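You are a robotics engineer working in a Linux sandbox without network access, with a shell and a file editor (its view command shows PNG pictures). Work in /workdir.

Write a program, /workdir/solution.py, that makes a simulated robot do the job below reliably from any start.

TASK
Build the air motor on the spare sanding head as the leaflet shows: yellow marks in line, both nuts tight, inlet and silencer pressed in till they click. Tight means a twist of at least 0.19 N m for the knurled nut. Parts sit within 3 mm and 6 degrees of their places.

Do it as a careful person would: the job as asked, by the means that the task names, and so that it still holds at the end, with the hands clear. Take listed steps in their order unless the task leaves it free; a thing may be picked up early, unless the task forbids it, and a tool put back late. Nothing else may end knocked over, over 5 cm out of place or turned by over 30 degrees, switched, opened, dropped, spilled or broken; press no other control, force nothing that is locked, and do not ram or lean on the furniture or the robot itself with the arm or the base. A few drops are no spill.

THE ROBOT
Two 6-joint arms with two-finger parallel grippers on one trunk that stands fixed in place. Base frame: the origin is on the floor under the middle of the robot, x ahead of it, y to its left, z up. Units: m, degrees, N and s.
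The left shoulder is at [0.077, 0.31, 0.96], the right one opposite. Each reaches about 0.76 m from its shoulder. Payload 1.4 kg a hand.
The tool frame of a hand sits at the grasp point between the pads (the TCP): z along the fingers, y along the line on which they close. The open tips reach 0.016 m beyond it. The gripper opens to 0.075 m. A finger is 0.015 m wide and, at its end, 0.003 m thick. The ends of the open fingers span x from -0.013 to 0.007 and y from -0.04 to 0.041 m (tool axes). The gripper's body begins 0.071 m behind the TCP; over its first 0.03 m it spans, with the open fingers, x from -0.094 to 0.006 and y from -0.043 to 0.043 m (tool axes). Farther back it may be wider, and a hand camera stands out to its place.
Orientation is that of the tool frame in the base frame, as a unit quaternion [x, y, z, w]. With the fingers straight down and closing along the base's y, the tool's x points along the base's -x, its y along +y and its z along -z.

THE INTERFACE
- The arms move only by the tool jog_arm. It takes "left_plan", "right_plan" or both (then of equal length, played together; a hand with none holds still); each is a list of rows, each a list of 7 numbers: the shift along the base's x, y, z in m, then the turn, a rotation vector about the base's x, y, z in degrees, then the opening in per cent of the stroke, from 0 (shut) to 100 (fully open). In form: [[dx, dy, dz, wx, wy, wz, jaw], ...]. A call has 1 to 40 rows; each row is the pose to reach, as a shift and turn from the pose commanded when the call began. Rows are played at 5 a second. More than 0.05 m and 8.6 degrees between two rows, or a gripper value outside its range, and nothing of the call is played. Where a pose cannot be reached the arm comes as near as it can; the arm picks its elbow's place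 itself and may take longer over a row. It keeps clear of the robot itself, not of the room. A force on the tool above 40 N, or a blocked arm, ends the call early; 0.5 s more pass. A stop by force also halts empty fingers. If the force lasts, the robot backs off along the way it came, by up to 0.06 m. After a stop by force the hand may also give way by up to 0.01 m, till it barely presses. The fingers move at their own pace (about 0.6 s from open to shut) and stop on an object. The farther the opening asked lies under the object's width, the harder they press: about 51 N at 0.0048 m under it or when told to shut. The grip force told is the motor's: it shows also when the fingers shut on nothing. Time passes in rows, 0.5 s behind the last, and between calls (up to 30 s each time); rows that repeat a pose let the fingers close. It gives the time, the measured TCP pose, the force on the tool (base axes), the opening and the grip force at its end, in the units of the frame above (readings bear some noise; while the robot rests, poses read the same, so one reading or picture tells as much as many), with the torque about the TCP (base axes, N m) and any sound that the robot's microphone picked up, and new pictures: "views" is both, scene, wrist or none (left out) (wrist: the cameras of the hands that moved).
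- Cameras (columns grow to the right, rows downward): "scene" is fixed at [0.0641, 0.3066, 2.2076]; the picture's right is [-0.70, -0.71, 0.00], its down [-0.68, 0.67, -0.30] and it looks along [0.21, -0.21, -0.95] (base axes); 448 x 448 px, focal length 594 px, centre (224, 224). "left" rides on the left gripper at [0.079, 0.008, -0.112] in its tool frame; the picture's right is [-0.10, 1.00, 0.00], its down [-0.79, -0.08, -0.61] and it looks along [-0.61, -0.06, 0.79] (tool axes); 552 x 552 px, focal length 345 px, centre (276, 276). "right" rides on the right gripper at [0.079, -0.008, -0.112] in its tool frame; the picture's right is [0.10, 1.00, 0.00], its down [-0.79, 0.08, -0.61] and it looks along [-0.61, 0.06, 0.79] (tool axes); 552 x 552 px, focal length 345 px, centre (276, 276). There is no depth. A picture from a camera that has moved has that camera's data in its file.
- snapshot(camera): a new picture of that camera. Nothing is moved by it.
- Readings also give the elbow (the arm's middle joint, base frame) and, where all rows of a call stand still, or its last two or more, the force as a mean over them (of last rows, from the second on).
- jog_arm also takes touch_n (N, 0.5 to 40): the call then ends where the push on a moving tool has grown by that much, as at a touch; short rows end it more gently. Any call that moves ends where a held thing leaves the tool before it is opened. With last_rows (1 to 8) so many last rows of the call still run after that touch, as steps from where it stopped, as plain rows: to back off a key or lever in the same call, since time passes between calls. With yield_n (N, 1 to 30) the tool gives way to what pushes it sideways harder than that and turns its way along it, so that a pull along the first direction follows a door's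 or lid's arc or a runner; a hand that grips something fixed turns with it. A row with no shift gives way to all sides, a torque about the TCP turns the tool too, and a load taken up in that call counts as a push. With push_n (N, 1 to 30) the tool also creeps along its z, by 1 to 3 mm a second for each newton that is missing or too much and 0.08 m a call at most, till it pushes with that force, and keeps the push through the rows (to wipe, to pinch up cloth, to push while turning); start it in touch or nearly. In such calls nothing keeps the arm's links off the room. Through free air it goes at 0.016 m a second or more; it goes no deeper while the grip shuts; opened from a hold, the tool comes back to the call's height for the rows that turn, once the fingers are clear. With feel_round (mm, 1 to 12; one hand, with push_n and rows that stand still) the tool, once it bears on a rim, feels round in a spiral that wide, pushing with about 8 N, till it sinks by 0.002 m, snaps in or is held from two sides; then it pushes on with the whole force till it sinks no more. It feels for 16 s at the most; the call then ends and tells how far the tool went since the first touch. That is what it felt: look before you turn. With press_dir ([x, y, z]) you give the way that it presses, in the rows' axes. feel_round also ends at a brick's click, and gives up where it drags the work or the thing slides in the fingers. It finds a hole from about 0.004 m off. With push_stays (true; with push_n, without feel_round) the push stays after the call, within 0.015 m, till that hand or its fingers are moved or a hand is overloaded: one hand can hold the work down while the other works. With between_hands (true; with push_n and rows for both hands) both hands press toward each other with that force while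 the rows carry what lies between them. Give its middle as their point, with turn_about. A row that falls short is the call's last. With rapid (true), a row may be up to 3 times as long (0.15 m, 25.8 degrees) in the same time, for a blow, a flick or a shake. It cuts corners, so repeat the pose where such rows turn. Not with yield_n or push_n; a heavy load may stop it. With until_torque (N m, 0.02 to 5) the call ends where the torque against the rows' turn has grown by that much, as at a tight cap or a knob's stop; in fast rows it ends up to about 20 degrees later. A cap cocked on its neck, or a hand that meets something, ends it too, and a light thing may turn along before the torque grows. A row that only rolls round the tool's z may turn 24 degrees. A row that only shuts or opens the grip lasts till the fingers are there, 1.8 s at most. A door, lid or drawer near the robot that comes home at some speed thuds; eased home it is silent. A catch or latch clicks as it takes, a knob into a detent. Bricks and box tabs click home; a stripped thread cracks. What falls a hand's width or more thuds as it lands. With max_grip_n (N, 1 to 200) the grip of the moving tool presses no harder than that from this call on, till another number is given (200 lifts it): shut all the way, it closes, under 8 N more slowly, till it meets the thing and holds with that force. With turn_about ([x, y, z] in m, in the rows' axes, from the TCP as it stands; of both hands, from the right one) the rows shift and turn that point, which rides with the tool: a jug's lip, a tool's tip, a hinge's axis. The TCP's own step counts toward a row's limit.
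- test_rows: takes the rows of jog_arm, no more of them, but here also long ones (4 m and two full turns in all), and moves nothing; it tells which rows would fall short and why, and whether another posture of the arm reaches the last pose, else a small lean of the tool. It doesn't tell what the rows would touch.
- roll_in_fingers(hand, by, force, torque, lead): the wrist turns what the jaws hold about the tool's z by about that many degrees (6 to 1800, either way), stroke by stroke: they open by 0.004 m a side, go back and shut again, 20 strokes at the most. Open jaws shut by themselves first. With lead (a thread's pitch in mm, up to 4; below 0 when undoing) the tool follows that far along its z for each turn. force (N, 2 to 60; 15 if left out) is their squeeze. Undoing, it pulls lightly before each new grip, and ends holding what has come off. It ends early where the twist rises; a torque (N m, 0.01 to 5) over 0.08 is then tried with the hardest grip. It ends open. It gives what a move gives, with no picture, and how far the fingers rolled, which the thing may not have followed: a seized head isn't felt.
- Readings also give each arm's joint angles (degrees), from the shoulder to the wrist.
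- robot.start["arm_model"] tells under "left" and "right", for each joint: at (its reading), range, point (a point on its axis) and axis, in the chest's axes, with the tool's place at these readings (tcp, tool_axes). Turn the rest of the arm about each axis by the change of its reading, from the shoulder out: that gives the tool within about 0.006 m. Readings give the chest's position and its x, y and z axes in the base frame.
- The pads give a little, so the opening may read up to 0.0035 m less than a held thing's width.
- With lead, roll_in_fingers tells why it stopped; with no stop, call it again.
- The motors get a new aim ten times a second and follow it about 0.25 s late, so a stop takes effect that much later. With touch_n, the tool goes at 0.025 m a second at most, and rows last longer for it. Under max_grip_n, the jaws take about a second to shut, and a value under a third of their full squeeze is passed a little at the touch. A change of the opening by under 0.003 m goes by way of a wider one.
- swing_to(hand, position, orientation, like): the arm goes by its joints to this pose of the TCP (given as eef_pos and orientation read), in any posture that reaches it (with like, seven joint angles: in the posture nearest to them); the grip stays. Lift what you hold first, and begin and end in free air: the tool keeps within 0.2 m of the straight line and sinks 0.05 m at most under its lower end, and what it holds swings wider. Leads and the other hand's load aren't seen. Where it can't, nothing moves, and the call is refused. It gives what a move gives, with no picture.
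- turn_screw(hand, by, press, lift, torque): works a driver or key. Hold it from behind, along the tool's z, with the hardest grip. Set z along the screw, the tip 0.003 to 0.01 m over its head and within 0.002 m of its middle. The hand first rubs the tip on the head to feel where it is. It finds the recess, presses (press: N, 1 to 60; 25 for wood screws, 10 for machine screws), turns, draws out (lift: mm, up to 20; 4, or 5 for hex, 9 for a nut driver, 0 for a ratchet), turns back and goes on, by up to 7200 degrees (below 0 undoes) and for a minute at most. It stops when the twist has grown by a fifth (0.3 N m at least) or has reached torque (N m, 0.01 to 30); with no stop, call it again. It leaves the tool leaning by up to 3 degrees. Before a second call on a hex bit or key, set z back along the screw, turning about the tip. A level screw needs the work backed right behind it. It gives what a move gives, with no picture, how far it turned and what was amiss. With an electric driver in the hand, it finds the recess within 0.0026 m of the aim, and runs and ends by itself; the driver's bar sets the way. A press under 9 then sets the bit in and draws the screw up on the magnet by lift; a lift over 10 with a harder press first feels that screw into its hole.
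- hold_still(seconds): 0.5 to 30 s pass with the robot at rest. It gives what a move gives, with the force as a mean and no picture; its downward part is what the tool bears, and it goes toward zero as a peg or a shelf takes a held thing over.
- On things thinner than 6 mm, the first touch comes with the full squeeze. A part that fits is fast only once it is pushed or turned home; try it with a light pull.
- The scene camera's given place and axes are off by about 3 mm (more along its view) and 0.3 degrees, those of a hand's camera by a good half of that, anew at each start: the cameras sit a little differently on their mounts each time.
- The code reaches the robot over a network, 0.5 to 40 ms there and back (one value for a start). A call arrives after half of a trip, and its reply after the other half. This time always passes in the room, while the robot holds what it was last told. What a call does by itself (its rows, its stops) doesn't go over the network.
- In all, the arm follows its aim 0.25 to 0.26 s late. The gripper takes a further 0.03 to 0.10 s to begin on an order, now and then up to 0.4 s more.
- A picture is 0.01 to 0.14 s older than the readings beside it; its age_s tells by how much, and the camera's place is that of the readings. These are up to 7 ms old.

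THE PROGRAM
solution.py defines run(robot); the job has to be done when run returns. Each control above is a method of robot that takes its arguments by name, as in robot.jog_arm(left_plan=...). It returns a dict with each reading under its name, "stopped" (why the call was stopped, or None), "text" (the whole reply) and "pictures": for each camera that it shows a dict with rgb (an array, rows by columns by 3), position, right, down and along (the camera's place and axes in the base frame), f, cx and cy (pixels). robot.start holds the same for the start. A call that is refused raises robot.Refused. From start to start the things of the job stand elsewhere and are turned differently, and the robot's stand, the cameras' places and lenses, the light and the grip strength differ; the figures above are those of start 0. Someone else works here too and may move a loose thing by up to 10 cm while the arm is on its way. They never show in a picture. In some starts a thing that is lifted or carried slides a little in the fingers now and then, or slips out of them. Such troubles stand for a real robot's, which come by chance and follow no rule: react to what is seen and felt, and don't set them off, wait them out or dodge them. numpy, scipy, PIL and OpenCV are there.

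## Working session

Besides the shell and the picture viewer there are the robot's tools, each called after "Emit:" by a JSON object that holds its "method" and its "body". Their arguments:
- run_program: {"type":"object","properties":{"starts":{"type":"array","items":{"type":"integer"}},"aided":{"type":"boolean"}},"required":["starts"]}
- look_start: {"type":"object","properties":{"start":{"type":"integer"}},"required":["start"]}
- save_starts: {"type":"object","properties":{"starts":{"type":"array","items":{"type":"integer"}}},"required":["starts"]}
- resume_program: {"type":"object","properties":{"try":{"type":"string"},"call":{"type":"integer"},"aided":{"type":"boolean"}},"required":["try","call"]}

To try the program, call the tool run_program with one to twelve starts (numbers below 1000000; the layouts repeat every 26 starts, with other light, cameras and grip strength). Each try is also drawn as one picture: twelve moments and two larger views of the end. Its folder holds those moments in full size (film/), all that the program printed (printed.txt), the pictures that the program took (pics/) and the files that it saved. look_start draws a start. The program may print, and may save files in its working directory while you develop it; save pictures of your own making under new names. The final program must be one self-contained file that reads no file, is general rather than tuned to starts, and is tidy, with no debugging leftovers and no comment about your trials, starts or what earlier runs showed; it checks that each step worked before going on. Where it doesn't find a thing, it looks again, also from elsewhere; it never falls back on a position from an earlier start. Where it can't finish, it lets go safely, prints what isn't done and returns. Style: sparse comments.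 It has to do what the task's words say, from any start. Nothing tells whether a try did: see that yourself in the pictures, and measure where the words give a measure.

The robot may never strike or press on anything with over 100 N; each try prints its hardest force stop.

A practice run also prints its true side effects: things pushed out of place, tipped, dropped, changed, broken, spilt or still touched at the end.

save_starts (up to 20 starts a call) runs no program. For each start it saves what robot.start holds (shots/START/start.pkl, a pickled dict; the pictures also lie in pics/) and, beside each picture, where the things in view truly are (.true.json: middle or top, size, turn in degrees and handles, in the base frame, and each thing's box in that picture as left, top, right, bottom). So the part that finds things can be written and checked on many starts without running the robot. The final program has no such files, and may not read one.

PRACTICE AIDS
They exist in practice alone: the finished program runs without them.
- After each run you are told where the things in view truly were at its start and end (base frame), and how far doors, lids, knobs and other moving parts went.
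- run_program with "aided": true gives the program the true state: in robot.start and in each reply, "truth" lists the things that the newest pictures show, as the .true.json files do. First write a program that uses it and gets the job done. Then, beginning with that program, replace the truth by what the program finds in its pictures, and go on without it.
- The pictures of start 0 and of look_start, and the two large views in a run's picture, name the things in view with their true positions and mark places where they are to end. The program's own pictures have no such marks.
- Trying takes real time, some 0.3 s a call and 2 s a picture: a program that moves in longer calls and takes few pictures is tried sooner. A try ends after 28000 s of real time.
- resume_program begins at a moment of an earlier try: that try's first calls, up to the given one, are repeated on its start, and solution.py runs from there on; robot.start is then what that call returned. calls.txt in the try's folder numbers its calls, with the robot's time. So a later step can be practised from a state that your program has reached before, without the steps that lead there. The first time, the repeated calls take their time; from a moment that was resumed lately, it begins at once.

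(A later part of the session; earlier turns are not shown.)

```bash
cd /workdir; cat src/d_vision.py src/f_head.py src/g_room.py
```

```text
# ---------------------------------------------------------------- pictures

CAMERA_MOUNT = {
    "left": pose([0.079, 0.0077, -0.1125], turn([-0.4964, -0.5475, 1.6013])),
    "right": pose([0.079, -0.0077, -0.1125], turn([-0.5336, -0.4839, 1.4151])),
}


def sample(image, pixels):
    grid = pixels.astype(np.float32)
    return cv2.remap(image, grid[..., 0], grid[..., 1], cv2.INTER_LINEAR, borderMode=cv2.BORDER_REPLICATE)


def change(difference, tint):
    return norm(difference) if tint is None else np.sqrt(norm(difference) * np.maximum(2 * difference @ tint, 0))


class View:
    """A hand camera's picture, with the pose that the camera truly had."""

    def __init__(self, picture, camera, mount, opening):
        self.rgb, self.focal = picture["rgb"], picture["f"]
        self.centre = np.array([picture["cx"], picture["cy"]]) - 0.5
        self.camera, self.mount, self.hand = camera, mount, hand_shape(opening)
        self.screens = []

    @property
    def tool(self):
        return self.camera @ inv(self.mount)

    def tones(self):
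        return cv2.GaussianBlur(np.sqrt(self.rgb.astype(np.float32) + 8), (0, 0), 0.6)

    def clear(self):
        """The pixels that the camera's own hand leaves free."""
        mask = np.zeros(self.rgb.shape[:2], np.uint8)
        mask[3:-3, 3:-3] = 1
        for corners in self.hand.pieces + [box((-94, 8), (-47, 47), (-56, -88))]:
            hull = cv2.convexHull(np.round(np.clip(self.project(apply(self.tool, corners)), -3000, 3000)).astype(np.int32))
            cv2.fillConvexPoly(mask, hull, 0)
            cv2.polylines(mask, [hull], True, 0, 12)
        return mask > 0

    def project(self, points, camera=None):
        camera = self.camera if camera is None else camera
        local = (points - camera[:3, 3]) @ camera[:3, :3]
        return self.centre + self.focal * local[..., :2] / np.maximum(local[..., 2:], 1e-3)

    def rays(self, pixels):
        flat = (np.asarray(pixels) - self.centre) / self.focal
        return unit(np.concatenate([flat, np.ones_like(flat[..., :1])], -1) @ self.camera[:3, :3].T)

    def on_level(self, pixels, z):
        rays = self.rays(pixels)
        return self.camera[:3, 3] + rays * (z - self.camera[2, 3]) / np.minimum(rays[..., 2:], -1e-3)

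    def shows(self, points, of=None):
        seen = (np.abs(self.project(points) - self.centre) < self.centre - 3).all(1)
        for shape, T in ([(self.hand, self.tool)] if self.hand else []) + self.screens:
            if seen.any() and shape is not of:
                into = inv(T)
                seen[seen] = ~shape.hides(apply(into, self.camera[:3, 3]), apply(into, points[seen]), -0.2 * MM)
        return seen

    def edges(self, shape, T):
        """The shape's edge points in sight (its own frame), their pixels and their normals in the picture."""
        local, tangents = shape.edges(apply(inv(T), self.camera[:3, 3]))
        seen = self.shows(apply(T, local), shape)
        local, tangents = local[seen], tangents[seen]
        pixels = self.project(apply(T, local))
        along = unit(self.project(apply(T, local + 1e-4 * tangents)) - pixels)
        normals = along[:, ::-1] * [1, -1]
        outward = ((pixels - self.project(apply(T, shape.centre))) * normals).sum(1, keepdims=True) >= 0
        return local, pixels, np.where(outward, normals, -normals)

    def contrast(self, pixels, normals, offsets, tint):
        """How sharply the picture changes across each edge, at offsets along its normal."""
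        along = normals[:, None, ::-1] * [1, -1]
        line = pixels[:, None] + offsets[:, None] * normals[:, None]
        a, b, c, d = (sample(self.tones, line + i * 0.6 * normals[:, None] + j * along)
                      for i, j in ((1, 0.7), (1, -0.7), (-1, 0.7), (-1, -0.7)))
        return np.maximum(change(c + d - a - b, tint) / 2.4 - 0.25 * norm(a - b + c - d), 0)

    def find_edges(self, pixels, normals, reach, tint=None):
        """For each edge point the offset of the likeliest edge near it, and how far to trust that."""
        offsets = np.arange(-np.ceil(2 * reach) - 1, np.ceil(2 * reach) + 2) / 2
        strength = self.contrast(pixels, normals, offsets, tint)
        left, middle, right = strength[:, :-2], strength[:, 1:-1], strength[:, 2:]
        merit = np.sqrt(middle) * ((middle >= left) & (middle > right)) * np.exp(-0.8 * (offsets[1:-1] / reach) ** 2)
        best = np.arange(len(pixels)), merit.argmax(1)
        fine = 0.25 * (left[best] - right[best]) / np.minimum(left[best] + right[best] - 2 * middle[best], -1e-6)
        trust = np.clip((middle[best] - 0.12) / 0.4, 0, 1) * (merit[best] > 0)
        return offsets[1:-1][best[1]] + np.clip(fine, -0.3, 0.3), trust

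    def colours(self, points):
        """Colours at those of the points that are in sight."""
        points = points[self.shows(points)]
        if not len(points):
            return np.zeros((0, 3))
        return sample(self.rgb, self.project(points)[None])[0].astype(float)


def edge_scores(views, shape, T, moves):
    """How well the shape's edges lie on edges of the pictures after each move (x, y, z, yaw)."""
    total, count = np.zeros(len(moves)), 0
    for view in views:
        local, _, normals = view.edges(shape, T)
        if len(local) < 6:
            continue
        stride = 1 + len(local) // 120
        arms, normals = local[::stride] @ T[:3, :3].T, normals[::stride]
        points = T[:3, 3] + moves[:, None, :3] + arms + moves[:, None, 3:] * np.cross(UP, arms)
        pixels, along = view.project(points), normals[:, ::-1] * [1, -1]
        across, lengthwise = (sample(view.tones, pixels - d) - sample(view.tones, pixels + d) for d in (normals, along))
        strength = np.maximum(change(across, shape.tint) - 1.2 * norm(lengthwise), 0)
        total += (strength / (strength + 0.8)).sum(1)
        count += len(arms)
    return total / max(count, 1)


def search(views, shape, T, radius, step):
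    """The best level shift of the shape within the radius, and its score."""
    ticks = np.arange(-int(radius / step), int(radius / step) + 1) * step
    moves = np.array([(x, y, 0, 0) for x in ticks for y in ticks if np.hypot(x, y) <= radius])
    scores = edge_scores(views, shape, T, moves)
    best = np.argmax(scores * (1 - 0.1 * (norm(moves) / radius) ** 2))
    return shift(*moves[best, :3]) @ T, scores[best]


def pixel_jacobian(view, points, pivot):
    """How the points' pixels move when they shift and turn about the pivot."""
    R = view.camera[:3, :3]
    local = (points - view.camera[:3, 3]) @ R
    slopes = view.focal / local[:, 2, None, None] * (R.T[:2] - (local[:, :2] / local[:, 2:])[:, :, None] * R.T[2])
    return np.concatenate([slopes, np.cross((points - pivot)[:, None], slopes)], axis=2)


class Fit:
    """A shape's pose fitted to edges. The columns of freedom span how far it may lie from the guess."""

    def __init__(self, views, shape, guess, freedom, reaches=(4, 3, 2, 1.5), start=None, marks=None):
        self.pose = guess if start is None else start
        x = np.linalg.lstsq(freedom, gap(self.pose, guess), rcond=None)[0]
        self.support, self.count, information = 0.0, 0, np.eye(len(x))
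        for reach in reaches:
            J, error, trust = self.measure(views, shape, reach, marks)
            self.count = len(error)
            if self.count < 6:
                break
            J, step = J @ freedom, np.zeros(len(x))
            for scale in (reach / 2, reach / 3, reach / 4):
                weight = trust / (1 + ((error - J @ step) / scale) ** 2) ** 1.5
                information = J.T @ (weight[:, None] * J) + np.eye(len(x))
                step = np.linalg.solve(information, J.T @ (weight * error) - x)
            x = x + step
            self.pose = nudged(guess, freedom @ x)
            self.support = np.mean(np.minimum(2 * trust, 1) * (np.abs(error - J @ step) < 0.9))
        self.covariance = freedom @ np.linalg.inv(information) @ freedom.T
        self.surprise = norm(x)

    def measure(self, views, shape, reach, marks):
        rows, pivot = [np.zeros((0, 8))], self.pose[:3, 3]
        for view in views:
            local, pixels, normals = view.edges(shape, self.pose)
            if len(local):
                J = np.einsum("ni,nij->nj", normals, pixel_jacobian(view, apply(self.pose, local), pivot))
                rows.append(np.column_stack([J, *view.find_edges(pixels, normals, reach, shape.tint)]))
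        if marks:
            points = apply(self.pose, [point for point, _ in marks])
            error = np.array([pixel for _, pixel in marks]) - views[0].project(points)
            J = pixel_jacobian(views[0], points, pivot).reshape(-1, 6)
            rows.append(np.column_stack([J, error.ravel(), np.full(len(J), 40.0)]))
        rows = np.vstack(rows)
        return rows[:, :6], rows[:, 6], rows[:, 7]


def spread(level, height, tilt, yaw):
    """Freedom of a pose, in millimetres and degrees."""
    return np.diag([level * MM, level * MM, height * MM, tilt * DEG, tilt * DEG, yaw * DEG]) + 1e-9 * np.eye(6)
# ---------------------------------------------------------------- the head as a landmark

def dark_spots(view, radii=(2.5, 3.5, 5)):
    """Pixels that are dark inside a bright ring, the clearest first."""
    grey = view.tones.mean(2)
    best = np.zeros_like(grey)
    for r in radii:
        soft = cv2.GaussianBlur(grey, (0, 0), r / 6)
        around = [cv2.warpAffine(soft, np.array([[1, 0, r * np.cos(a)], [0, 1, r * np.sin(a)]]), soft.shape[::-1],
                                 borderMode=cv2.BORDER_REPLICATE) for a in np.arange(8) * np.pi / 4]
        best = np.maximum(best, np.partition(around, 1, axis=0)[1] - soft)
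    rows, columns = np.nonzero((best == cv2.dilate(best, np.ones((9, 9)))) & (best > 0.8) & view.clear)
    order = np.argsort(-best[rows, columns])[:60]
    return np.column_stack([columns, rows])[order].astype(float)


def screw_marks(view, head, reach=3.0):
    """The screw sockets of the head that show near where they are expected: (point, pixel) each."""
    margin = int(reach * 4)
    ticks = np.arange(-15 - margin, 16 + margin) * 0.25 * MM
    patch = np.stack([*np.meshgrid(ticks, ticks), np.zeros((len(ticks), len(ticks)))], -1)
    radius = norm(patch[margin:-margin, margin:-margin])
    template = np.clip(radius / (1.4 * MM) - 1, 0, 1).astype(np.float32)
    inside = (radius < 3.8 * MM).astype(np.float32)
    rim = 4 * MM * np.array([[1, 0, 0], [-1, 0, 0], [0, 1, 0], [0, -1, 0]])
    eye, marks = apply(inv(head), view.camera[:3, 3]), []
    for screw in SCREWS:
        if not view.shows(apply(head, screw + rim)).all() or HEAD.hides(eye, screw + rim, 0).any():
            continue
        flat = sample(view.tones, view.project(apply(head, screw + patch))).mean(2)
        match = np.nan_to_num(cv2.matchTemplate(flat, template, cv2.TM_CCOEFF_NORMED, mask=inside), posinf=0, neginf=0)
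        v, u = np.unravel_index(match.argmax(), match.shape)
        if match[v, u] > 0.7 and 0 < min(u, v) and max(u, v) < 2 * margin:
            du, dv = ((a - c) / (2 * min(a + c - 2 * b, -1e-6)) for a, b, c in (match[v, u - 1:u + 2], match[v - 1:v + 2, u]))
            marks.append((screw, view.project(apply(head, screw + 0.25 * MM * np.array([u + du - margin, v + dv - margin, 0])))))
    return marks


def head_from_marks(view, head, marks):
    points, pixels = (np.array(column) for column in zip(*marks))
    freedom, x, guess = spread(40, 20, 4, 4), np.zeros(6), head
    for _ in range(4):
        J = pixel_jacobian(view, apply(head, points), head[:3, 3]).reshape(-1, 6) @ freedom
        error = (pixels - view.project(apply(head, points))).ravel()
        x = x + np.linalg.solve(J.T @ J + np.eye(6), J.T @ error - x)
        head = nudged(guess, freedom @ x)
    return head


def follow_head(view, head):
    """Fits the head where it shows within a few millimetres of the given pose."""
    marks = screw_marks(view, head, 4)
    if len(marks) < 3:
        return None
    fit = Fit([view], HEAD, head_from_marks(view, head, marks), spread(5, 5, 2, 2), (4, 3), marks=marks)
    marks = screw_marks(view, fit.pose, 1.5)
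    fit = Fit([view], HEAD, fit.pose, spread(5, 5, 2, 2), (2, 1.5), marks=marks)
    return fit if len(marks) >= 3 and fit.support > 0.7 else None


def recognise_head(view):
    """Finds the pattern of the seven screws without knowing where the head stands."""
    spots = dark_spots(view)
    if len(spots) < 5:
        return None
    guesses = []
    for i, j in itertools.combinations(range(len(SCREWS)), 2):
        a, b = (view.on_level(spots, TABLE_Z + SCREWS[k, 2])[:, :2] @ [1, 1j] for k in (i, j))
        first, second = SCREWS[[i, j], :2] @ [1, 1j]
        ratio = (b[None] - a[:, None]) / (second - first)
        for m, n in zip(*np.nonzero((np.abs(np.abs(ratio) - 1) < 0.12) & (np.abs(np.angle(ratio)) < 30 * DEG))):
            places = a[m] + ratio[m, n] * (SCREWS[:, :2] @ [1, 1j] - first)
            misses = norm(view.project(np.column_stack([places.real, places.imag, TABLE_Z + SCREWS[:, 2]]))[:, None] - spots)
            middle = places[:4].mean()
            guess = shift(middle.real, middle.imag, TABLE_Z) @ rot_z(np.angle(ratio[m, n]))
            guesses.append((np.exp(-(misses.min(1) / 7) ** 2).sum(), guess, misses))
    for _, guess, misses in sorted(guesses, key=lambda g: -g[0])[:8]:
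        head = head_from_marks(view, guess, [(s, spots[m.argmin()]) for s, m in zip(SCREWS, misses) if m.min() < 9])
        fit = follow_head(view, head)
        if fit:
            return fit
    return None
# ---------------------------------------------------------------- keeping clear of things

# Balls round the hand's motor and camera, and coarser ones round its fingers: x, y, z and radius in the tool frame.
HAND_BALLS = np.array([[-44, 0, -115, 32], [-44, 0, -142, 32], [-44, 0, -170, 36], [15, 0, -135, 16], [45, 4, -135, 16],
                       [87, 8, -123, 31]]) * MM
FINGER_BALLS = np.array([[-3, 2, 4, 15], [-18, 8, -28, 28], [-20, 10, -70, 36], [-68, 10, -68, 36]]) * MM
# The beam that carries the arms, with the margin that the robot keeps from it: front, half width, bottom and top.
BEAM = 0.168, 0.445, 0.77, 0.882


class Thing:
    def __init__(self, kind, T, shape=None):
        self.kind, self.pose, self.shape = kind, T, shape or SHAPES[kind]
        self.built = False

    @property
    def middle(self):
        return apply(self.pose, self.shape.height / 2 * UP)

    @property
    def cloud(self):
        return apply(self.pose, self.shape.cloud)


def arm_balls(arm, q):
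    """The tool's pose, and the centres and radii of balls that cover the arm from the palm back."""
    points, axes, T = chain(arm.hand, q)
    _, shoulder, elbow, wrist, knuckle, _ = points
    centres = np.vstack([apply(T, HAND_BALLS[:, :3] * [1, SIDE[arm.hand], 1]), knuckle + 0.03 * axes[4], knuckle + 0.062 * axes[4],
                         wrist + 0.05 * axes[4], wrist + np.outer([0, 0.2, 0.4, 0.6, 0.8, 1], elbow - wrist), (elbow + shoulder) / 2])
    return arm.base @ T, apply(arm.base, centres), np.r_[HAND_BALLS[:, 3], 0.036, 0.04, 0.03, np.full(7, 0.045)]


def finger_balls(T, opening):
    centres = FINGER_BALLS[:, :3] + [0, opening / 2, 0]
    return apply(T, np.vstack([centres, centres * [1, -1, 1]])), np.tile(FINGER_BALLS[:, 3], 2)


def room_from_beam(T, hand):
    x, y, z = apply(T, np.vstack([hand.corners, HAND_BALLS[:, :3]])).T
    outside = np.column_stack([x - BEAM[0], np.abs(y) - BEAM[1], np.maximum(BEAM[2] - z, z - BEAM[3])])
    radii = np.r_[np.zeros(len(hand.corners)), np.minimum(HAND_BALLS[:, 3], 0.022)]
    return (norm(np.maximum(outside, 0)) + np.minimum(outside.max(1), 0) - radii).min()


class Space:
    """What one arm must keep clear of. Clearances are ratios: 1 is just enough for comfort, 0 is a touch."""

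    def __init__(self, arm, things, walls, other=None, other_postures=()):
        self.arm, self.walls = arm, walls
        self.cloud = np.vstack([thing.cloud for thing in things])
        self.tree = cKDTree(self.cloud, balanced_tree=False)
        self.focus, self.nearby = np.zeros(3), None
        self.other_centres, self.other_radii = np.zeros((1, 3)), np.zeros(1)
        for q in other_postures:
            T, centres, radii = arm_balls(other, q)
            fingers, finger_radii = finger_balls(T, max(other.opening, other.width))
            self.other_centres = np.vstack([self.other_centres, centres, fingers])
            self.other_radii = np.r_[self.other_radii, radii, finger_radii]

    def near(self, point):
        if norm(point - self.focus) > 0.03:
            self.focus, self.nearby = point, self.cloud[self.tree.query_ball_point(point, 0.19)]
        return self.nearby

    def clearance(self, q, opening, footing=False):
        """With footing, what lies lower than the fingertips may be as close to them as it likes."""
        T, centres, radii = arm_balls(self.arm, q)
        hand = hand_shape(opening)
        corners = apply(T, hand.corners)
        room = min((centres[:, 2] - radii).min(), corners[hand.corners[:, 2] < 0, 2].min() + 4 * MM) - TABLE_Z
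        if room < 0:
            return room / (9 * MM)
        room = min(room, (self.tree.query(centres, distance_upper_bound=0.09)[0] - radii).min())
        fingers, finger_radii = finger_balls(T, opening)
        own = np.vstack([centres[:8], fingers])
        room = min(room, norm(own[:, None] - [arm_base(self.arm.hand), centres[-1]]).min() - 0.1)
        if own[:, 0].min() < 0.27:
            room = min(room, room_from_beam(forward(self.arm.hand, q - self.arm.offset), hand))
        centres, radii = np.vstack([centres, fingers]), np.r_[radii, finger_radii]
        room = min(room, (centres[:, :2] @ self.walls[:, :2].T + self.walls[:, 2] - radii[:, None]).min(),
                   (norm(centres[:, None] - self.other_centres) - radii[:, None] - self.other_radii).min() - 12 * MM)
        ratio = min(room / (9 * MM), 4.0)
        if ratio < 0:
            return ratio
        points = self.near(T[:3, 3])
        local = (points - T[:3, 3]) @ T[:3, :3]
        close = (np.abs(local - [-0.044, 0, -0.042]) < [0.07, 0.045 + max(opening / 2, 0.02), 0.08]).all(1)
        if footing:
            close &= (points[:, 2] > corners[hand.corners[:, 2] > 0, 2].min() - 0.2 * MM) | (local[:, 2] < -0.02)
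        local = local[close]
        if len(local):
            ratio = min(ratio, (hand.distance(local) / (1.2 * MM + 0.035 * norm(local - FINGERTIP))).min())
        return ratio

    def comfort(self, T, opening):
        """How good a tool pose is for working in, by reach and clearance; 0 or less is impossible."""
        q = self.arm.inverse(T)
        margin = self.arm.margin(q) / DEG
        if margin < 0:
            return -1.0
        clear = self.clearance(q, opening, footing=True)
        steady = np.interp(q[2] / DEG, (35, 50, 62, 75), (0.55, 0.75, 0.93, 1))
        return steady * min(clear, 0.7 + margin / 6, 2.0) * (1 - 0.15 * np.exp(-margin / 12) - 0.1 * np.exp(-max(clear, 0) / 2))

    def passage(self, q, opening):
        """The clearance on the move, which takes in the fingertips and what they hold."""
        T = self.arm.forward(q)
        points = apply(T, FINGERTIP + np.outer([-0.5, 0.5], [0, opening, 0]))
        if self.arm.held:
            points = np.vstack([points, apply(T @ self.arm.in_hand, self.arm.held.shape.cloud[::7])])
        room = min(self.tree.query(points, distance_upper_bound=0.04)[0].min(), points[:, 2].min() - TABLE_Z)
        return min(room / (9 * MM), self.clearance(q, opening))

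    def route(self, start, goal, opening, leeway):
        """Postures that lead from start to goal, lifted as far as needed."""
        def raised(q, by):
            return self.arm.reach(shift(z=by) @ self.arm.forward(q)) if by else q

        def tightest(stops):
            worst = np.inf
            for a, b in zip(stops, stops[1:]):
                for q in self.arm.joint_path(a, b, 0.015):
                    tip = self.arm.forward(q)[:3, 3]
                    need = min(2.5, *(0.7 * min(c, 2.5) - 0.3 + norm(tip - end) / 0.04 for c, end in ends))
                    worst = min(worst, self.passage(q, opening) - need)
            return worst

        ends = [(self.passage(q, opening), self.arm.forward(q)[:3, 3]) for q in (start, goal)]
        heights = np.array([end[2] for _, end in ends])
        ways = [[start, goal]]
        for level, tilt in ((heights.max(), 0), (heights.max() + 0.04, 0), (max(heights.max() + 0.06, 0.97), 0), (1.0, 0.25)):
            a, b = (raised(q, max(level - z, 0)) - [0, tilt, 0, 0, 0, 0] for q, z in zip((start, goal), heights))
            ways += [[start, a, b, goal]] + [[start, a, posture(self.arm, *REST), b, goal]] * int(level >= 0.97)
        tried = []
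        for stops in sorted(ways, key=len):
            tried.append((tightest(stops), stops))
            if tried[-1][0] >= 0:
                break
        worst, stops = max(tried, key=lambda t: t[0])
        if worst < -leeway:
            raise Failure(f"no free way for the {self.arm.hand} arm")
        return stops
```

```bash
cd /workdir; cat src/h_survey.py src/i_locate.py src/j_grasps.py
```

```text
# ---------------------------------------------------------------- looking round

# Tool poses of the left hand high over the table: x, y, z, yaw and pitch. The right hand mirrors them.
LOOKOUTS = [(0.25, 0.33, 0.97, 0, -8), (0.34, 0.33, 1.0, 0, 8), (0.44, 0.33, 1.01, 0, 20), (0.55, 0.34, 1.01, 0, 30),
            (0.50, 0.12, 1.03, -20, 30), (0.42, 0.11, 1.02, -20, 14), (0.34, 0.10, 1.0, -15, 5), (0.25, 0.09, 0.97, -10, -6)]
REST = (0.29, 0.31, 1.0, 0, 10)


def tool_turn(yaw, pitch):
    return rot_z(yaw) @ rot_y(-pitch) @ DOWN


def posture(arm, x, y, z, yaw, pitch):
    side = SIDE[arm.hand]
    return np.clip(arm.inverse(shift(x, y * side, z) @ tool_turn(yaw * side * DEG, pitch * DEG)), arm.low - DEG, arm.high + DEG)


def head_lookouts(arm, head, count):
    """Postures, as unlike as possible, from which the camera sees the whole head from a safe height."""
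    found = []
    for yaw, pitch, roll, distance in itertools.product(range(-120, 121, 20), range(-20, 61, 10), (-15, 0, 15), (0.25, 0.33)):
        R = tool_turn(yaw * DEG, pitch * DEG) @ rot_x(roll * DEG)
        T = shift(*(head[:3, 3] + 0.04 * UP - apply(R, arm.mount[:3, 3] + distance * np.array([-0.3, 0, 0.95])))) @ R
        q, body = arm.inverse(T), apply(T, [[0, 0, 0], [0.11, 0, -0.12], [-0.09, 0, -0.1]]) - head[:3, 3]
        if (arm.margin(q) > 2 * DEG and body[:, 2].min() > 0.19 and body[:, 0].max() < 0.1
                and (SIDE[arm.hand] * (body[:, 1] + head[1, 3])).min() > -0.12):
            found.append(q)
    chosen = [arm.q]
    while found and len(chosen) <= count:
        chosen.append(max(found, key=lambda q: min(norm((q - c) * [3, 2, 2, 1.5, 1.5, 0.7]) for c in chosen)))
    return sorted(chosen[1:], key=lambda q: q[5])


def glide(arm, q, floor=0.93):
    """Goes to a posture through the free air above everything on the table."""
    path = arm.joint_path(arm.q, q)
    for step in path[:-1]:
        step[1] -= max(floor - arm.forward(step)[2, 3], 0) / 0.3
    arm.follow(path)


def sight_head(arm, view, head):
    view.camera, view.mount = arm.camera_at(view.motor), arm.mount
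    fit = (follow_head(view, head) if arm.sightings else None) or recognise_head(view)
    if fit:
        arm.sightings.append((view.motor, inv(view.camera) @ fit.pose, fit.covariance))
    return fit


def look_round(arm, head):
    """Pictures one half of the table and calibrates the arm on the head. Returns the views and the head's pose."""
    freedom = spread(60, 0, 0, 6) if head is None else spread(0, 0, 0, 0)
    views = []
    for opening in (2 * MM, FULL_OPENING):
        arm.opening = opening
        for lookout in LOOKOUTS:
            glide(arm, posture(arm, *lookout))
            views.append(arm.view())
            fit = sight_head(arm, views[-1], head) if lookout[3] or opening == FULL_OPENING else None
            if fit and head is None:
                head = shift(*fit.pose[:2, 3], TABLE_Z) @ rot_z(yaw_of(fit.pose))
        if head is not None:
            break
    else:
        raise Failure("the sanding head was not found")
    arm.opening, close_views = FULL_OPENING, []
    for q in head_lookouts(arm, head, 8):
        if arm.sightings:
            head = arm.calibrate(head, freedom)
        glide(arm, np.clip(q, arm.low, arm.high))
        close_views.append(arm.view())
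        sight_head(arm, close_views[-1], head)
    glide(arm, posture(arm, *REST))
    if len(arm.sightings) < 3:
        raise Failure(f"the {arm.hand} camera did not make out the head")
    head = arm.calibrate(head, freedom)
    arm.find_fingers(close_views)
    return views + close_views, arm.calibrate(head, freedom)
# ---------------------------------------------------------------- placing known things in pictures

def best_fit(fits):
    return max(fits, key=lambda fit: (fit.support - 0.4) * fit.count - 0.3 * fit.surprise ** 2)


def fit_resting(views, part, radius, holder=None):
    """A part that rests near its last known pose, on the table or in a holder."""
    wide, angular = radius > 8 * MM, part.kind not in ROUND
    if holder:
        fit = fit_resting(views, holder, radius)
        if fit.support > 0.4:
            guess = fit.pose @ inv(holder.pose) @ part.pose
            start = search(views, part.shape, guess, 4 * MM, 0.4 * MM)[0]
            seat, fit = fit.pose, best_fit(Fit(views, part.shape, guess, spread(1.5, 0.2, 2, 4 * angular), start=T) for T in (start, guess))
            fit.holder_pose = seat
            return fit
    found = [search(views, part.shape, shift(z=z * MM) @ part.pose @ rot_z(a * DEG), radius, max(0.5 * MM, radius / 16))
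             for z in ((-4, 0, 4) if wide else (0,)) for a in ((-4, 0, 4) if wide and angular else (0,))]
    starts = [T for T, _ in sorted(found, key=lambda f: -f[1])[:3]] + [part.pose]
    freedom = spread(radius / MM / 2, 2.5 if wide else 1.5, 0.5, 4 * angular)
    fit = best_fit(Fit(views, part.shape, part.pose, freedom, (4, 3, 2, 1.5), start) for start in starts)
    fit.holder_pose = None
    return fit


def fit_held(views, shape, own, in_hand, loose):
    """A part between the fingers of the hand that took the own view; if loose, it may have slid and swung in them."""
    guess = own.tool @ in_hand
    scale = np.array([3, 0.8, 3, 1.5, 4, 1.5] if loose else [0.8, 0.5, 0.8, 1, 2, 1]) * np.repeat([MM, DEG], 3)
    R, lever = own.tool[:3, :3], guess[:3, 3] - apply(own.tool, FINGERTIP * 0.8)
    freedom = np.block([[R, np.cross(R.T, lever).T], [np.zeros((3, 3)), R]]) * scale
    fit = Fit(views, shape, guess, freedom, (5, 4, 3, 2, 1.5) if loose else (3, 2, 1.5))
    if loose:
        sight = unit(fit.pose[:3, 3] - own.camera[:3, 3])
        fit = best_fit([fit] + [Fit(views, shape, guess, freedom, start=shift(*(d * MM * sight)) @ fit.pose) for d in (-8, -4, 4, 8)])
    if loose and fit.support < 0.65:
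        moves = [np.array([x, 0, z, 0, a, 0]) for x, z, a in itertools.product((-1.3, 0, 1.3), repeat=3)]
        fit = best_fit([fit] + [Fit(views, shape, guess, freedom, (5, 3, 2, 1.5), nudged(guess, freedom @ m)) for m in moves])
    return fit


def fit_seated(views, part, seat, highest):
    """A part somewhere on the upright line over its seat."""
    if not GRIPS[part.kind].symmetry:
        seat = seat @ rot_z(yaw_of(inv(seat) @ part.pose))
    heights = np.arange(0, highest + 2 * MM, 1.5 * MM)
    scores = [edge_scores(views, part.shape, shift(z=z) @ seat, np.zeros((1, 4)))[0] for z in heights]
    heights = {0.0, *heights[np.argsort(scores)[-3:]]}
    return best_fit(Fit(views, part.shape, shift(z=z) @ seat, spread(0.7, 1.5, 1.5, 3)) for z in heights)


def place_camera(view, head, built):
    """Corrects a view's camera by the head in it."""
    arm = view.arm
    J = jacobian(arm.hand, arm.q, apply(arm.into_base, head[:3, 3]))
    freedom = np.hstack([J * 0.12 * DEG, spread(0.8, 0.8, 0.05, 0.05)])
    marks = screw_marks(view, head, 4)
    start = search([view], HEAD, head, 4 * MM, 0.5 * MM)[0] if len(marks) < 2 else head
    fit = Fit([view], HEAD, head, freedom, (5, 3, 2, 1.5), start, marks)
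    log('   camera', arm.hand[0], (gap(fit.pose @ shift(z=.12), head @ shift(z=.12)) / U).round(1), round(fit.support, 2), fit.count, len(marks), level=2)  #D
    if fit.support > 0.4:
        view.camera = head @ inv(fit.pose) @ view.camera


def refit_mate(views, mate):
    """Corrects the pose of a part on the motor that has some play."""
    rotor = mate.kind == "rotor"
    freedom = spread(0.5, 0.3, 2 if mate.kind == "shaft" else 0.3, 15 if rotor else 1)
    fit = best_fit(Fit(views, ROTOR_TOP if rotor else mate.shape, mate.pose, freedom, (3, 2, 1.5), mate.pose @ rot_z(a * DEG))
                   for a in (range(-32, 33, 8) if rotor else (0,)))
    log('  mate', (gap(fit.pose, mate.pose) / U).round(1), round(fit.support, 2), fit.count, level=2)  #D
    if fit.support > 0.45 and fit.count > 20:
        mate.pose = fit.pose
# ---------------------------------------------------------------- choosing grasps

# width and height of the fingertips (mm), squeeze (N), weight (N), angle after which the part looks the same (degrees)
Grip = collections.namedtuple("Grip", "width height squeeze weight symmetry")
GRIPS = {
    "bearing": Grip(26, 3.5, 30, 0.3, 0), "shaft": Grip(10, 44, 25, 0.4, 0), "plate": Grip(58, 2.5, 45, 3.9, 180),
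    "rotor": Grip(40, 10, 30, 2.2, 0), "cylinder": Grip(58, 10, 45, 2.8, 360), "vane": Grip(10.8, 22, 30, 0, 180),
    "cover": Grip(58, 4, 45, 2.1, 360), "washer": Grip(17, -2.5, 10, 0, 0), "nut": Grip(24.5, 7, 20, 0.2, 0),
    "inlet": Grip(15, 15, 40, 0.2, 0), "silencer": Grip(16, 18, 40, 0.1, 0),
}
Grasp = collections.namedtuple("Grasp", "score arm tool opening")
WORKABLE, GOOD = 0.3, 0.9


def spins(kind, step=15):
    return [rot_z(a * DEG) for a in range(0, 360, GRIPS[kind].symmetry or step)]


def pinch(height, pitch, offset=0.0, azimuth=np.pi / 2, deep=False):
    """The tool's pose, in a part's frame, with the lowest corner of the fingertips at that height."""
    along = (-1.5 if deep else 3.5) * MM * np.clip(pitch / (25 * DEG), -1, 1)
    lift = 6 * MM * np.sin(abs(pitch)) - along * np.sin(pitch)
    return shift(0, offset, height + lift) @ tool_turn(azimuth, pitch) @ shift(-along, 0, -FINGERTIP[2])


def holds(kind):
    """Ways to hold a part, each with a factor that tells how well it is liked."""
    grip = GRIPS[kind]
    offsets = (0, -10, 10, -20, 20) if grip.width > 50 else (0,)
    azimuths = (90, -90) if grip.symmetry == 360 else (90,)
    deep = SHAPES[kind].height > (grip.height + 15) * MM
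    return [(pinch(grip.height * MM, pitch * DEG, offset * MM, azimuth * DEG, deep), 1 - (offset / 32) ** 2 - abs(pitch) / 300)
            for pitch in range(-40, 61, 5) for offset in offsets for azimuth in azimuths]


def best_pick(space, kind, T, hold):
    """The best way to take a part at T with the given hold."""
    best, width = Grasp(0.0, space.arm, None, 0), GRIPS[kind].width * MM
    for spin in spins(kind):
        tool = T @ spin @ hold
        for play, liking in ((18 * MM, 1.0), (9 * MM, 0.6)):
            opening = min(width + play, FULL_OPENING)
            score = liking * space.comfort(tool, opening)
            for rise in (0.015, 0.035):
                if score > best.score:
                    q = space.arm.reach(shift(z=rise) @ tool)
                    score = min(score, liking * space.clearance(q, opening, footing=True))
            if score > best.score:
                best = Grasp(score, space.arm, tool, opening)
            if score > 1.2 or score <= -1:
                break
    return best


class Place:
    """Where a part is to go: its pose there, how far above that it first meets something, and how far it may slide alone.

    onward lists moves that the hand must be able to make with the part before it lets go.
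    """

    def __init__(self, kind, T, entry=0.0, drops=(0,), mate=None, onward=()):
        self.kind, self.pose, self.entry, self.drops = kind, T, entry * MM, np.array(drops) * MM
        self.mate, self.onward = mate, onward

    def best(self, space, hold, step=15):
        """The score, the part's pose and the drop of the best way to bring it here with the given hold."""
        best = 0.0, None, 0.0
        opening = GRIPS[self.kind].width * MM
        for spin in spins(self.kind, step):
            tool = self.pose @ spin @ hold
            above = space.comfort(shift(z=self.entry + 10 * MM) @ tool, opening)
            for drop in self.drops:
                liking = 1 - (drop - self.drops[0]) / 0.07
                score = liking * above
                for move in (np.eye(4), *self.onward):
                    if score > best[0]:
                        score = min(score, liking * space.comfort(shift(z=drop) @ move @ tool, opening))
                if score > best[0]:
                    best = score, self.pose @ spin, drop
        return best


RELEASE = 3.2 * MM


def place_scores(spaces, place):
    """The holds that can bring a part to the place, the best first: (score, space, hold)."""
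    scored = [(liking * place.best(space, hold)[0], space, hold) for space in spaces for hold, liking in holds(place.kind)]
    return sorted((s for s in scored if s[0] > WORKABLE), key=lambda s: -s[0])


def both(a, b):
    return 0.0 if min(a, b) <= 0 else (2 / (a ** -3 + b ** -3)) ** (1 / 3)


def direct_grasp(kind, T, scored, floor=0.0):
    """The best grasp of a part at T among the scored holds."""
    best = Grasp(floor, None, None, 0)
    for score, space, hold in scored:
        if both(score, 2) <= best.score:
            break
        grasp = best_pick(space, kind, T, hold)
        if both(score, grasp.score) > best.score:
            best = grasp._replace(score=both(score, grasp.score))
    return best


def best_touch(spaces, points):
    """How shut fingers best bear on all the points from above; the tool's pose is given for a point at the origin."""
    best = Grasp(0.0, None, None, 0)
    for space, heading, pitch in itertools.product(spaces, range(-60, 61, 15), range(-20, 61, 10)):
        hold = pinch(0, pitch * DEG, 0, heading * DEG + np.arctan2(*(points[0] - arm_base(space.arm.hand))[1::-1]))
        score = liking = 1.6 * (1 - abs(pitch) / 200 - abs(heading) / 600)
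        for point in points:
            if score > best.score:
                score = min(score, liking / 1.6 * space.comfort(shift(*point) @ hold, 0))
        if score > best.score:
            best = Grasp(score, space.arm, hold, 0)
    return best
```

```bash
cd /workdir; cat src/k_hands.py src/m_job.py
```

```text
# ---------------------------------------------------------------- handling parts

class Lost(Failure):
    """A part is not where it should be."""


class Bench:
    """The two arms and all that stands on the table."""

    def __init__(self, robot):
        self.arms = [Arm(robot, hand) for hand in SIDE]
        self.arms[0].other, self.arms[1].other = self.arms[::-1]
        self.things, self.walls, self.head = [], np.zeros((0, 3)), None

    def space(self, arm, without=(), postures=()):
        away = [a.held for a in self.arms] + list(without)
        return Space(arm, [t for t in self.things if t not in away], self.walls, arm.other, postures)

    def travel(self, arm, q, opening=None, without=()):
        """Goes to a posture; the other arm makes room if it has to."""
        other = arm.other
        arm.opening = arm.opening if opening is None else opening
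        width = max(arm.opening, arm.width)
        for last_try in (False, True):
            space = self.space(arm, without, [other.q])
            try:
                if not last_try and space.clearance(q, width) < min(1, self.space(arm, without).clearance(q, width)):
                    raise Failure("the other arm is in the way")
                stops = space.route(arm.q, q, width, 1.5 if last_try else 0.3)
                break
            except Failure:
                if last_try:
                    raise
                self.park(other)
        self.run_through(arm, stops)

    def run_through(self, arm, stops):
        path = [q for a, b in zip(stops, stops[1:]) for q in arm.joint_path(a, b, 0.03 if arm.held else 0.04)]
        path.insert(-1, 0.7 * path[-1] + 0.3 * ([stops[0]] + path)[-2])
        if not arm.follow(path, ease=True) or np.abs(arm.q - stops[-1]).max() > 6 * DEG:
            raise Failure(f"the {arm.hand} arm stopped on its way: {arm.reply['stopped']}")

    def park(self, arm):
        rest = posture(arm, *REST)
        if np.abs(arm.q - rest).max() > 5 * DEG:
            self.run_through(arm, self.space(arm, postures=[arm.other.q]).route(arm.q, rest, arm.width, 1.5))

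    def look(self, arm, subject):
        """A picture that knows what may hide the subject."""
        view, other = arm.view(), arm.other
        eye = view.camera[:3, 3]
        line = eye + np.linspace(0.1, 1, 10)[:, None] * (subject.middle - eye)
        view.screens = [(t.shape, t.pose) for t in self.things if t is not subject and t.kind != "leaflet"
                        and norm(line - t.middle).min() < t.shape.reach + t.shape.height / 2 + subject.shape.reach + 0.02]
        view.screens.append((hand_shape(other.width), other.tool))
        return view

    def relocate(self, arm, part, radius):
        """Corrects the pose of a part at rest from a new picture."""
        view, holder = self.look(arm, part), self.holder(part)
        fit = fit_resting([view], part, radius, holder)
        log('  relocate', part.kind, (gap(fit.pose, part.pose) / U).round(1), round(fit.support, 2), fit.count, keep=([view], part, fit.pose), level=2)  #D
        if fit.support < 0.45 or fit.count < 10:
            raise Lost(f"the {part.kind} is not where it was")
        if fit.holder_pose is not None:
            for thing in [t for t in self.things if self.holder(t) is holder] + [holder]:
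                thing.pose = fit.holder_pose @ inv(holder.pose) @ thing.pose
        part.pose = fit.pose

    def holder(self, part):
        """The block or board that a part rests on, if any."""
        for thing in self.things:
            if thing.kind in ("block", "board") and thing is not part and part.pose[2, 3] > thing.pose[2, 3] + 3 * MM:
                if thing.shape.distance(apply(inv(thing.pose), [part.pose[:3, 3]]))[0] < 4 * MM:
                    return thing
        return None

    def pick(self, part, grasp):
        arm, grip, hold = grasp.arm, GRIPS[part.kind], inv(part.pose) @ grasp.tool
        rise = max(0.035, part.cloud[:, 2].max() + 0.02 - apply(grasp.tool, FINGERTIP)[2])
        self.travel(arm, arm.reach(shift(z=rise) @ grasp.tool), grasp.opening)
        self.relocate(arm, part, 14 * MM)
        arm.land(shift(z=2 * MM) @ part.pose @ hold, rise - 0.01)
        tolerance = np.array([0.5 if part.shape.height < 0.012 else 1.0, 1.2, 0.8]) * MM
        for _ in range(3):
            self.relocate(arm, part, 4 * MM)
            tip = apply(arm.tool, FINGERTIP)
            miss = apply(part.pose @ hold, FINGERTIP) - tip
            log('  pick miss', (miss / MM).round(1), (gap(part.pose @ hold, arm.tool)[3:] / DEG).round(1))  #D
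            if norm(miss) < 7 * MM:
                levers = arm.fine_levers(tip)
                arm.tap(np.linalg.solve(levers, miss), tolerance / norm(levers.T))
                break
            arm.go(part.pose @ hold, ease=True)
        arm.grip(0, grip.squeeze)
        log('  width', round(arm.width / MM, 1), arm.reply[arm.hand + '_finger_force'])  #D
        if abs(arm.width / MM + 1.2 - grip.width) > 3.2:
            arm.grip(grasp.opening)
            arm.go(shift(z=rise) @ arm.tool)
            raise Lost(f"the fingers missed the {part.kind}")
        arm.in_hand = inv(arm.tool) @ part.pose
        arm.in_hand[1, 3] = inv(hold)[1, 3]
        arm.held, arm.force, arm.force_point = part, grip.weight * UP, apply(inv(arm.tool), part.middle)
        goal = shift(z=0.04) @ arm.tool
        arm.go(goal, 0.01)

    def watch(self, arm, point, postures, part):
        """Brings the other hand's camera to where it sees the point from the side while the arm works there."""
        eye = arm.other
        space, tool = self.space(eye, [part], postures), arm.forward(postures[0])
        sight = unit(point - apply(tool, arm.mount[:3, 3]))
        screens = [(hand_shape(GRIPS[part.kind].width * MM), inv(tool)), (STUDS, inv(self.head))]
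        screens += [(t.shape, inv(t.pose)) for t in self.things if t.built and t.cloud[:, 2].max() > point[2] + 4 * MM]

        def merit(camera):
            ray, distance = unit(point - camera[:3, 3]), norm(point - camera[:3, 3])
            across = unit(np.cross(UP, ray))
            probes = point + MM * np.array([a * across + z * UP for a in (-10, -5, 0, 5, 10) for z in (2, 9, 16)])
            hidden = np.any([shape.hides(apply(into, camera[:3, 3]), apply(into, probes), 0) for shape, into in screens], axis=0)
            backed = STUDS.hides(apply(inv(self.head), point + ray), apply(inv(self.head), probes), 0)
            return (1.5 * min(norm(np.cross(ray, sight)), 0.85) - 1.5 * hidden.mean() - 0.4 * backed.mean()
                    - 0.9 * abs(ray[2] + 0.6) - 3 * distance - 2 * norm(ray - camera[:3, 2]) ** 2)

        found, towards = [], np.arctan2(*(point - arm_base(eye.hand))[1::-1])
        for yaw, pitch, distance, aim in itertools.product(range(-60, 61, 12), (-8, 4, 14, 24, 34), (0.21, 0.24, 0.28, 0.33), (0, 0.2)):
            R = tool_turn(towards + yaw * DEG, pitch * DEG)
            T = shift(*(point - apply(R @ eye.mount, distance * np.array([0, -aim, 1])))) @ R
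            q = eye.inverse(T)
            if eye.margin(q) > 0:
                found.append((merit(T @ eye.mount), q))
        found.append((merit(eye.tool @ eye.mount) + (0.12 if eye.opening == FULL_OPENING else -9), eye.q))
        for _, q in sorted(found, key=lambda f: -f[0]):
            if space.clearance(q, FULL_OPENING) > 2:
                if np.abs(q - eye.q).max() > 0:
                    self.travel(eye, q, FULL_OPENING)
                return

    def views_of_head(self, subject, arms=None):
        """Pictures from both hands, their cameras placed by what they see of the head."""
        views = []
        for arm in arms or self.arms:
            view = self.look(arm, subject)
            screens = view.screens
            view.screens = [s for s in screens if s[0] is not HEAD] + [(subject.shape, subject.pose)]
            place_camera(view, self.head, [(t.shape, t.pose) for t in self.things if t.built and t is not subject])
            view.screens = screens
            views.append(view)
        return views

    def locate_held(self, arm, loose, mate=None):
        """Measures where the held part and its mate are."""
        part = arm.held
        part.pose = arm.tool @ arm.in_hand
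        views = self.views_of_head(part)
        own = views[self.arms.index(arm)]
        fit = fit_held(views, part.shape, own, arm.in_hand, loose)
        if not loose and (fit.support < 0.75 or fit.surprise > 1.5):
            fit = max(fit, fit_held(views, part.shape, own, arm.in_hand, True), key=lambda f: f.support)
        log('  held', (gap(inv(own.tool) @ fit.pose, arm.in_hand) / U).round(1), round(fit.support, 2), fit.count, keep=(views, part, fit.pose), level=2)  #D
        if fit.support < 0.35:
            raise Lost(f"the {part.kind} is not seen in the fingers")
        part.pose, arm.in_hand = fit.pose, inv(own.tool) @ fit.pose
        if mate:
            for view in views:
                view.screens = [s for s in view.screens if s[1] is not mate.pose] + [(part.shape, part.pose)]
            refit_mate(views, mate)
        return inv(arm.tool) @ fit.pose

    def engage(self, arm, goal, depth, mate):
        """Lines the held part up over the goal, where it first meets its counterpart, and rubs it in."""
        part = arm.held
        on_mate = inv(mate.pose) @ goal if mate else None
        for attempt in range(12):
            carried = self.locate_held(arm, attempt == 0, mate)
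            if mate:
                goal = upright(mate.pose @ on_mate)
            if not GRIPS[part.kind].symmetry:
                goal = goal @ rot_z(yaw_of(inv(goal) @ part.pose))
            miss = gap(goal, part.pose)
            log(' engage', (miss / U).round(1))  #D
            if miss[2] > 0.45 * depth and norm(miss[:2]) < (8 if part.kind == "rotor" else 3) * MM:
                return carried, goal
            if attempt or norm(miss[3:]) > 1.5 * DEG or norm(miss[:2]) > 4 * MM:
                arm.land(shift(z=5 * MM) @ goal @ inv(carried))
            arm.rub(goal @ inv(carried), (3 + attempt % 3) * MM, 2.5)
        raise Failure(f"the {part.kind} did not go in")

    def slide(self, arm, carried, goal):
        """Leads the engaged part straight down to the goal. Returns how far it stays short of it."""
        part = arm.held
        if not GRIPS[part.kind].symmetry:
            goal = goal @ rot_z(yaw_of(inv(goal) @ part.pose))
        stalls = 0
        while True:
            height = (arm.tool @ carried)[2, 3] - goal[2, 3]
            if height < 2 * MM or stalls > 1:
                return height
            aim = max(height - 0.022, 0)
            start, end = (shift(z=z) @ goal @ inv(carried) for z in (height, aim))
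            arm.follow(arm.line_path(start, end, 0.005))
            if (arm.tool @ carried)[2, 3] - goal[2, 3] > aim + 3 * MM:
                arm.shake()
            log('  slide', (gap(arm.tool @ carried, goal) / U).round(1), round(aim / MM))  #D
            stalls += (arm.tool @ carried)[2, 3] - goal[2, 3] > height - 2 * MM

    def let_go(self, arm, carried, rise):
        """Eases the arm, opens the fingers and draws them straight up."""
        part = arm.held
        arm.force = np.zeros(3)
        arm.relax()
        part.pose = arm.tool @ carried
        space, width = self.space(arm), GRIPS[part.kind].width * MM
        plays = [play for play in (10 * MM, 6 * MM) if space.clearance(arm.q, width + play, footing=True) > 0.9]
        arm.grip(width + max(plays + [RELEASE]))
        arm.held = None
        arm.go(shift(z=rise) @ arm.tool, 0.015)

    def inspect(self, part, seat, highest):
        """Measures how a part that was let go lies over its seat: shift and turn."""
        views = self.views_of_head(part)
        fit = fit_seated(views, part, seat, highest)
        log('  inspect', (gap(fit.pose, seat) / U).round(1), round(fit.support, 2), fit.count, keep=(views, part, fit.pose))  #D
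        part.pose = fit.pose
        return fit
# ---------------------------------------------------------------- the leaflet's steps

class Job(Bench):
    def survey(self):
        for arm in sorted(self.arms, key=lambda a: -abs(a.tool[1, 3])):
            arm.swing(posture(arm, *REST))
        views = []
        for arm in self.arms:
            seen, self.head = look_round(arm, self.head)
            views += seen
        self.things = [Thing("head", self.head, HEAD)] + true_things(self.arms[0].robot.truth.values())
        self.walls = np.array([[0, -1, self.head[1, 3] + 0.58]])
        keep_survey(self, views)  #D

    def at(self, x, y, z):
        return self.head @ shift(x * MM, y * MM, z * MM)

    def built(self, kind):
        return [t for t in self.things if t.kind == kind and t.built]

    def free_spots(self, part):
        """Places on the table where the part can be put down, the handiest first."""
        tree = cKDTree(np.vstack([t.cloud[:, :2] for t in self.things if t is not part]))
        front = max(self.head[0, 3] - 0.215 + part.shape.reach, 0.25)
        grid = np.array(list(itertools.product(np.arange(front, 0.58, 0.02), np.arange(-0.42, 0.43, 0.02))))
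        room = tree.query(grid)[0] - part.shape.reach
        merit = np.minimum(room, 0.06) - 0.06 * norm(grid - part.pose[:2, 3]) - 0.1 * np.abs(grid[:, 0] - 0.42)
        spots = []
        for k in np.argsort(-merit):
            if room[k] > 0.012 and all(norm(grid[k] - spot) > 0.09 for spot in spots):
                spots.append(grid[k])
        return [shift(*spot, TABLE_Z) for spot in spots]

    def plan_detour(self, part, spaces, scored, floor):
        """A grasp and a place on the table from which the part can be taken better."""
        best = Grasp(floor, None, None, 0), None
        picks = [(best_pick(space, part.kind, part.pose, hold), liking, space, hold) for space in spaces for hold, liking in holds(part.kind)]
        picks = sorted((p for p in picks if p[0].score > 0), key=lambda p: -p[0].score * p[1])[:24]
        for spot, yaw in itertools.product(self.free_spots(part)[:8], range(0, GRIPS[part.kind].symmetry or 1, 45)):
            place, there = Place(part.kind, spot @ rot_z(yaw * DEG), 15), Grasp(0.0, None, None, 0)
            for grasp, liking, space, hold in picks:
                if liking * both(grasp.score, 1.8) > max(there.score, best[0].score / 1.2):
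                    score = liking * both(grasp.score, place.best(space, hold)[0])
                    there = max(there, grasp._replace(score=score), key=lambda g: g.score)
            if both(there.score, 2) > best[0].score:
                score = both(there.score, direct_grasp(part.kind, place.pose, scored).score)
                if score > best[0].score:
                    best = there._replace(score=score), place
            if picks and best[0].score > min(1.4, picks[0][0].score):
                break
        return best

    def put_down(self, arm, place):
        part, hold = arm.held, inv(arm.in_hand)
        seat = place.best(self.space(arm), hold, 5)[1]
        self.travel(arm, arm.reach(shift(z=0.04) @ seat @ hold))
        arm.go(shift(z=-6 * MM) @ seat @ hold, 0.006)
        self.let_go(arm, arm.in_hand, 0.05)
        part.pose = shift(*part.pose[:2, 3], TABLE_Z) @ rot_z(yaw_of(part.pose))
        self.relocate(arm, part, 14 * MM)

    def fetch(self, place):
        """Takes up a part so that it can go to the place."""
        kind, options = place.kind, []
        scored = place_scores([self.space(arm) for arm in self.arms], place)
        for part in self.things:
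            if part.kind == kind and not part.built:
                spaces = {arm: self.space(arm, [part]) for arm in self.arms}
                ranked = [(score, spaces[space.arm], hold) for score, space, hold in scored]
                options.append((direct_grasp(kind, part.pose, ranked), part, list(spaces.values()), ranked))
        if not scored:
            raise Failure(f"no hand reaches the place of the {kind}")
        grasp, part, spaces, ranked = max(options, key=lambda o: o[0].score)
        if grasp.score < min(WORKABLE if kind in TIPPY else GOOD, 0.8 * scored[0][0]):
            first, stop = self.plan_detour(part, spaces, ranked, 1.25 * grasp.score)
            if stop:
                log('DETOUR', kind, part.pose[:3, 3].round(3), stop.pose[:2, 3].round(2), first.arm.hand, round(first.score, 2), level=0)  #D
                self.pick(part, first)
                self.put_down(first.arm, stop)
                grasp = direct_grasp(kind, part.pose, ranked)
        if not grasp.arm:
            raise Failure(f"no grasp takes the {kind} to its place")
        log('FETCH', part.kind, part.pose[:3, 3].round(3), grasp.arm.hand, round(grasp.score, 2), 'pitch', round(np.arcsin(-grasp.tool[2, 0]) / DEG), level=0)  #D
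        self.pick(part, grasp)
        return grasp.arm

    def insert(self, place):
        """Fetches a part and leads it into its place, without letting go."""
        arm = self.fetch(place)
        part, hold, space = arm.held, inv(arm.in_hand), self.space(arm)
        _, seat, drop = place.best(space, hold, 5)
        entry = shift(z=place.entry) @ seat
        postures = [arm.reach(shift(z=z) @ seat @ hold) for z in (place.entry + 3 * MM, drop, place.entry + 0.04)]
        self.watch(arm, entry[:3, 3], postures, part)
        clear = max(place.entry + 0.02, self.at(0, 0, STUD_TOP + 14)[2, 3] - seat[2, 3])
        self.travel(arm, arm.reach(shift(z=clear) @ seat @ hold))
        arm.land(shift(z=9 * MM) @ entry @ hold)
        carried, entry = self.engage(arm, entry, min(6 * MM, place.entry - drop), place.mate)
        seat = shift(z=-place.entry) @ entry
        if part.kind == "rotor":
            seat[:3, 3] = place.pose[:3, 3]
        self.slide(arm, carried, shift(z=drop) @ seat)
        return arm, carried, seat

    def leave(self, arm, carried):
        top = max(self.at(0, 0, STUD_TOP)[2, 3], (arm.tool @ carried)[2, 3] + arm.held.shape.height)
        self.let_go(arm, carried, top + 0.015 - apply(arm.tool, FINGERTIP)[2])

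    def stack(self, kind, y, z, entry, drops, mate=None):
        place = Place(kind, self.at(0, y, z), entry, drops, mate and self.built(mate)[0])
        arm, carried, seat = self.insert(place)
        part = arm.held
        self.leave(arm, carried)
        self.inspect(part, self.at(0, y, z) @ rot_z(yaw_of(inv(self.head) @ seat)), place.entry)
        part.built = True

    def vane(self):
        """Puts a vane into the slot across from the vane block, and with it turns the rotor on to the next slot."""
        rotor, side = self.built("rotor")[0], np.sign(np.mean([t.pose[1, 3] for t in self.things if t.kind == "block"]) - self.head[1, 3])
        self.built("shaft")[0].pose = shift(*rotor.pose[:2, 3], self.at(0, 0, 58)[2, 3])
        slots = [upright(rotor.pose) @ rot_z(72 * k * DEG) for k in range(5)]
        slots = [s for s in slots if all(flat_distance(s @ shift(15 * MM), vane.pose) > 9 * MM for vane in self.built("vane"))]
        slot = min(slots, key=lambda s: abs(wrap(yaw_of(s) + side * 114 * DEG)))
        angle = wrap(-side * 160 * DEG - yaw_of(slot)) if len(slots) > 1 else 0.0
        turns = [slot @ rot_z(a) @ inv(slot) for a in np.linspace(0, angle, 2 + int(abs(angle) / (4 * DEG)))]
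        play = 3.1 + 2.1 * np.cos(yaw_of(inv(self.head) @ slot))
        place = Place("vane", slot @ shift((14.3 + min(play / 2, 1.3)) * MM), 30, (23, 25), rotor, turns[::-8])
        arm, carried, seat = self.insert(place)
        part = arm.held
        part.pose, part.built = seat, True
        log('  turn rotor', round(yaw_of(slot) / DEG), round(angle / DEG))  #D
        arm.follow([arm.reach(shift(z=place.drops[0]) @ move @ seat @ inv(carried)) for move in turns])
        for thing in [rotor] + self.built("vane"):
            thing.pose = turns[-1] @ thing.pose
        self.leave(arm, carried)
        self.inspect(part, turns[-1] @ seat, place.entry)

    def nut(self, y):
        arm, carried, seat = self.insert(Place("nut", self.at(0, y, 147), 4, (0,)))
        part = arm.held
        nut_test(self, arm, carried, seat)

    def fitting(self, kind, x):
        cover = self.built("cover")[0]
        place = Place(kind, upright(cover.pose) @ shift(x * MM, 0, 15 * MM), 12, (0,), cover)
        arm, carried, seat = self.insert(place)
        part = arm.held
        self.leave(arm, carried)
        self.inspect(part, seat @ shift(z=2 * MM), place.entry)
        part.built = True

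    def steps(self):
        return ([lambda: self.stack("bearing", 0, 62, 8, (5,)),
                 lambda: self.stack("shaft", 0, 58, 12, (1,)),
                 lambda: self.stack("plate", 0, 70, 81, (1, 10, 20)),
                 lambda: self.stack("rotor", 0, 80, 48, (1, 8), "shaft"),
                 lambda: self.stack("cylinder", 0, 80, 71, (1, 8))] + [self.vane] * 5 +
                [lambda: self.stack("plate", 0, 110, 41, (1,)),
                 lambda: self.stack("bearing", 0, 120, 8, (1,)),
                 lambda: self.stack("cover", 0, 120, 31, (1,)),
                 lambda: self.stack("washer", 36, 136, 15, (4,)),
                 lambda: self.stack("washer", -36, 136, 15, (4,)),
                 lambda: self.nut(36), lambda: self.nut(-36),
                 lambda: self.fitting("inlet", -16), lambda: self.fitting("silencer", 16)])
```

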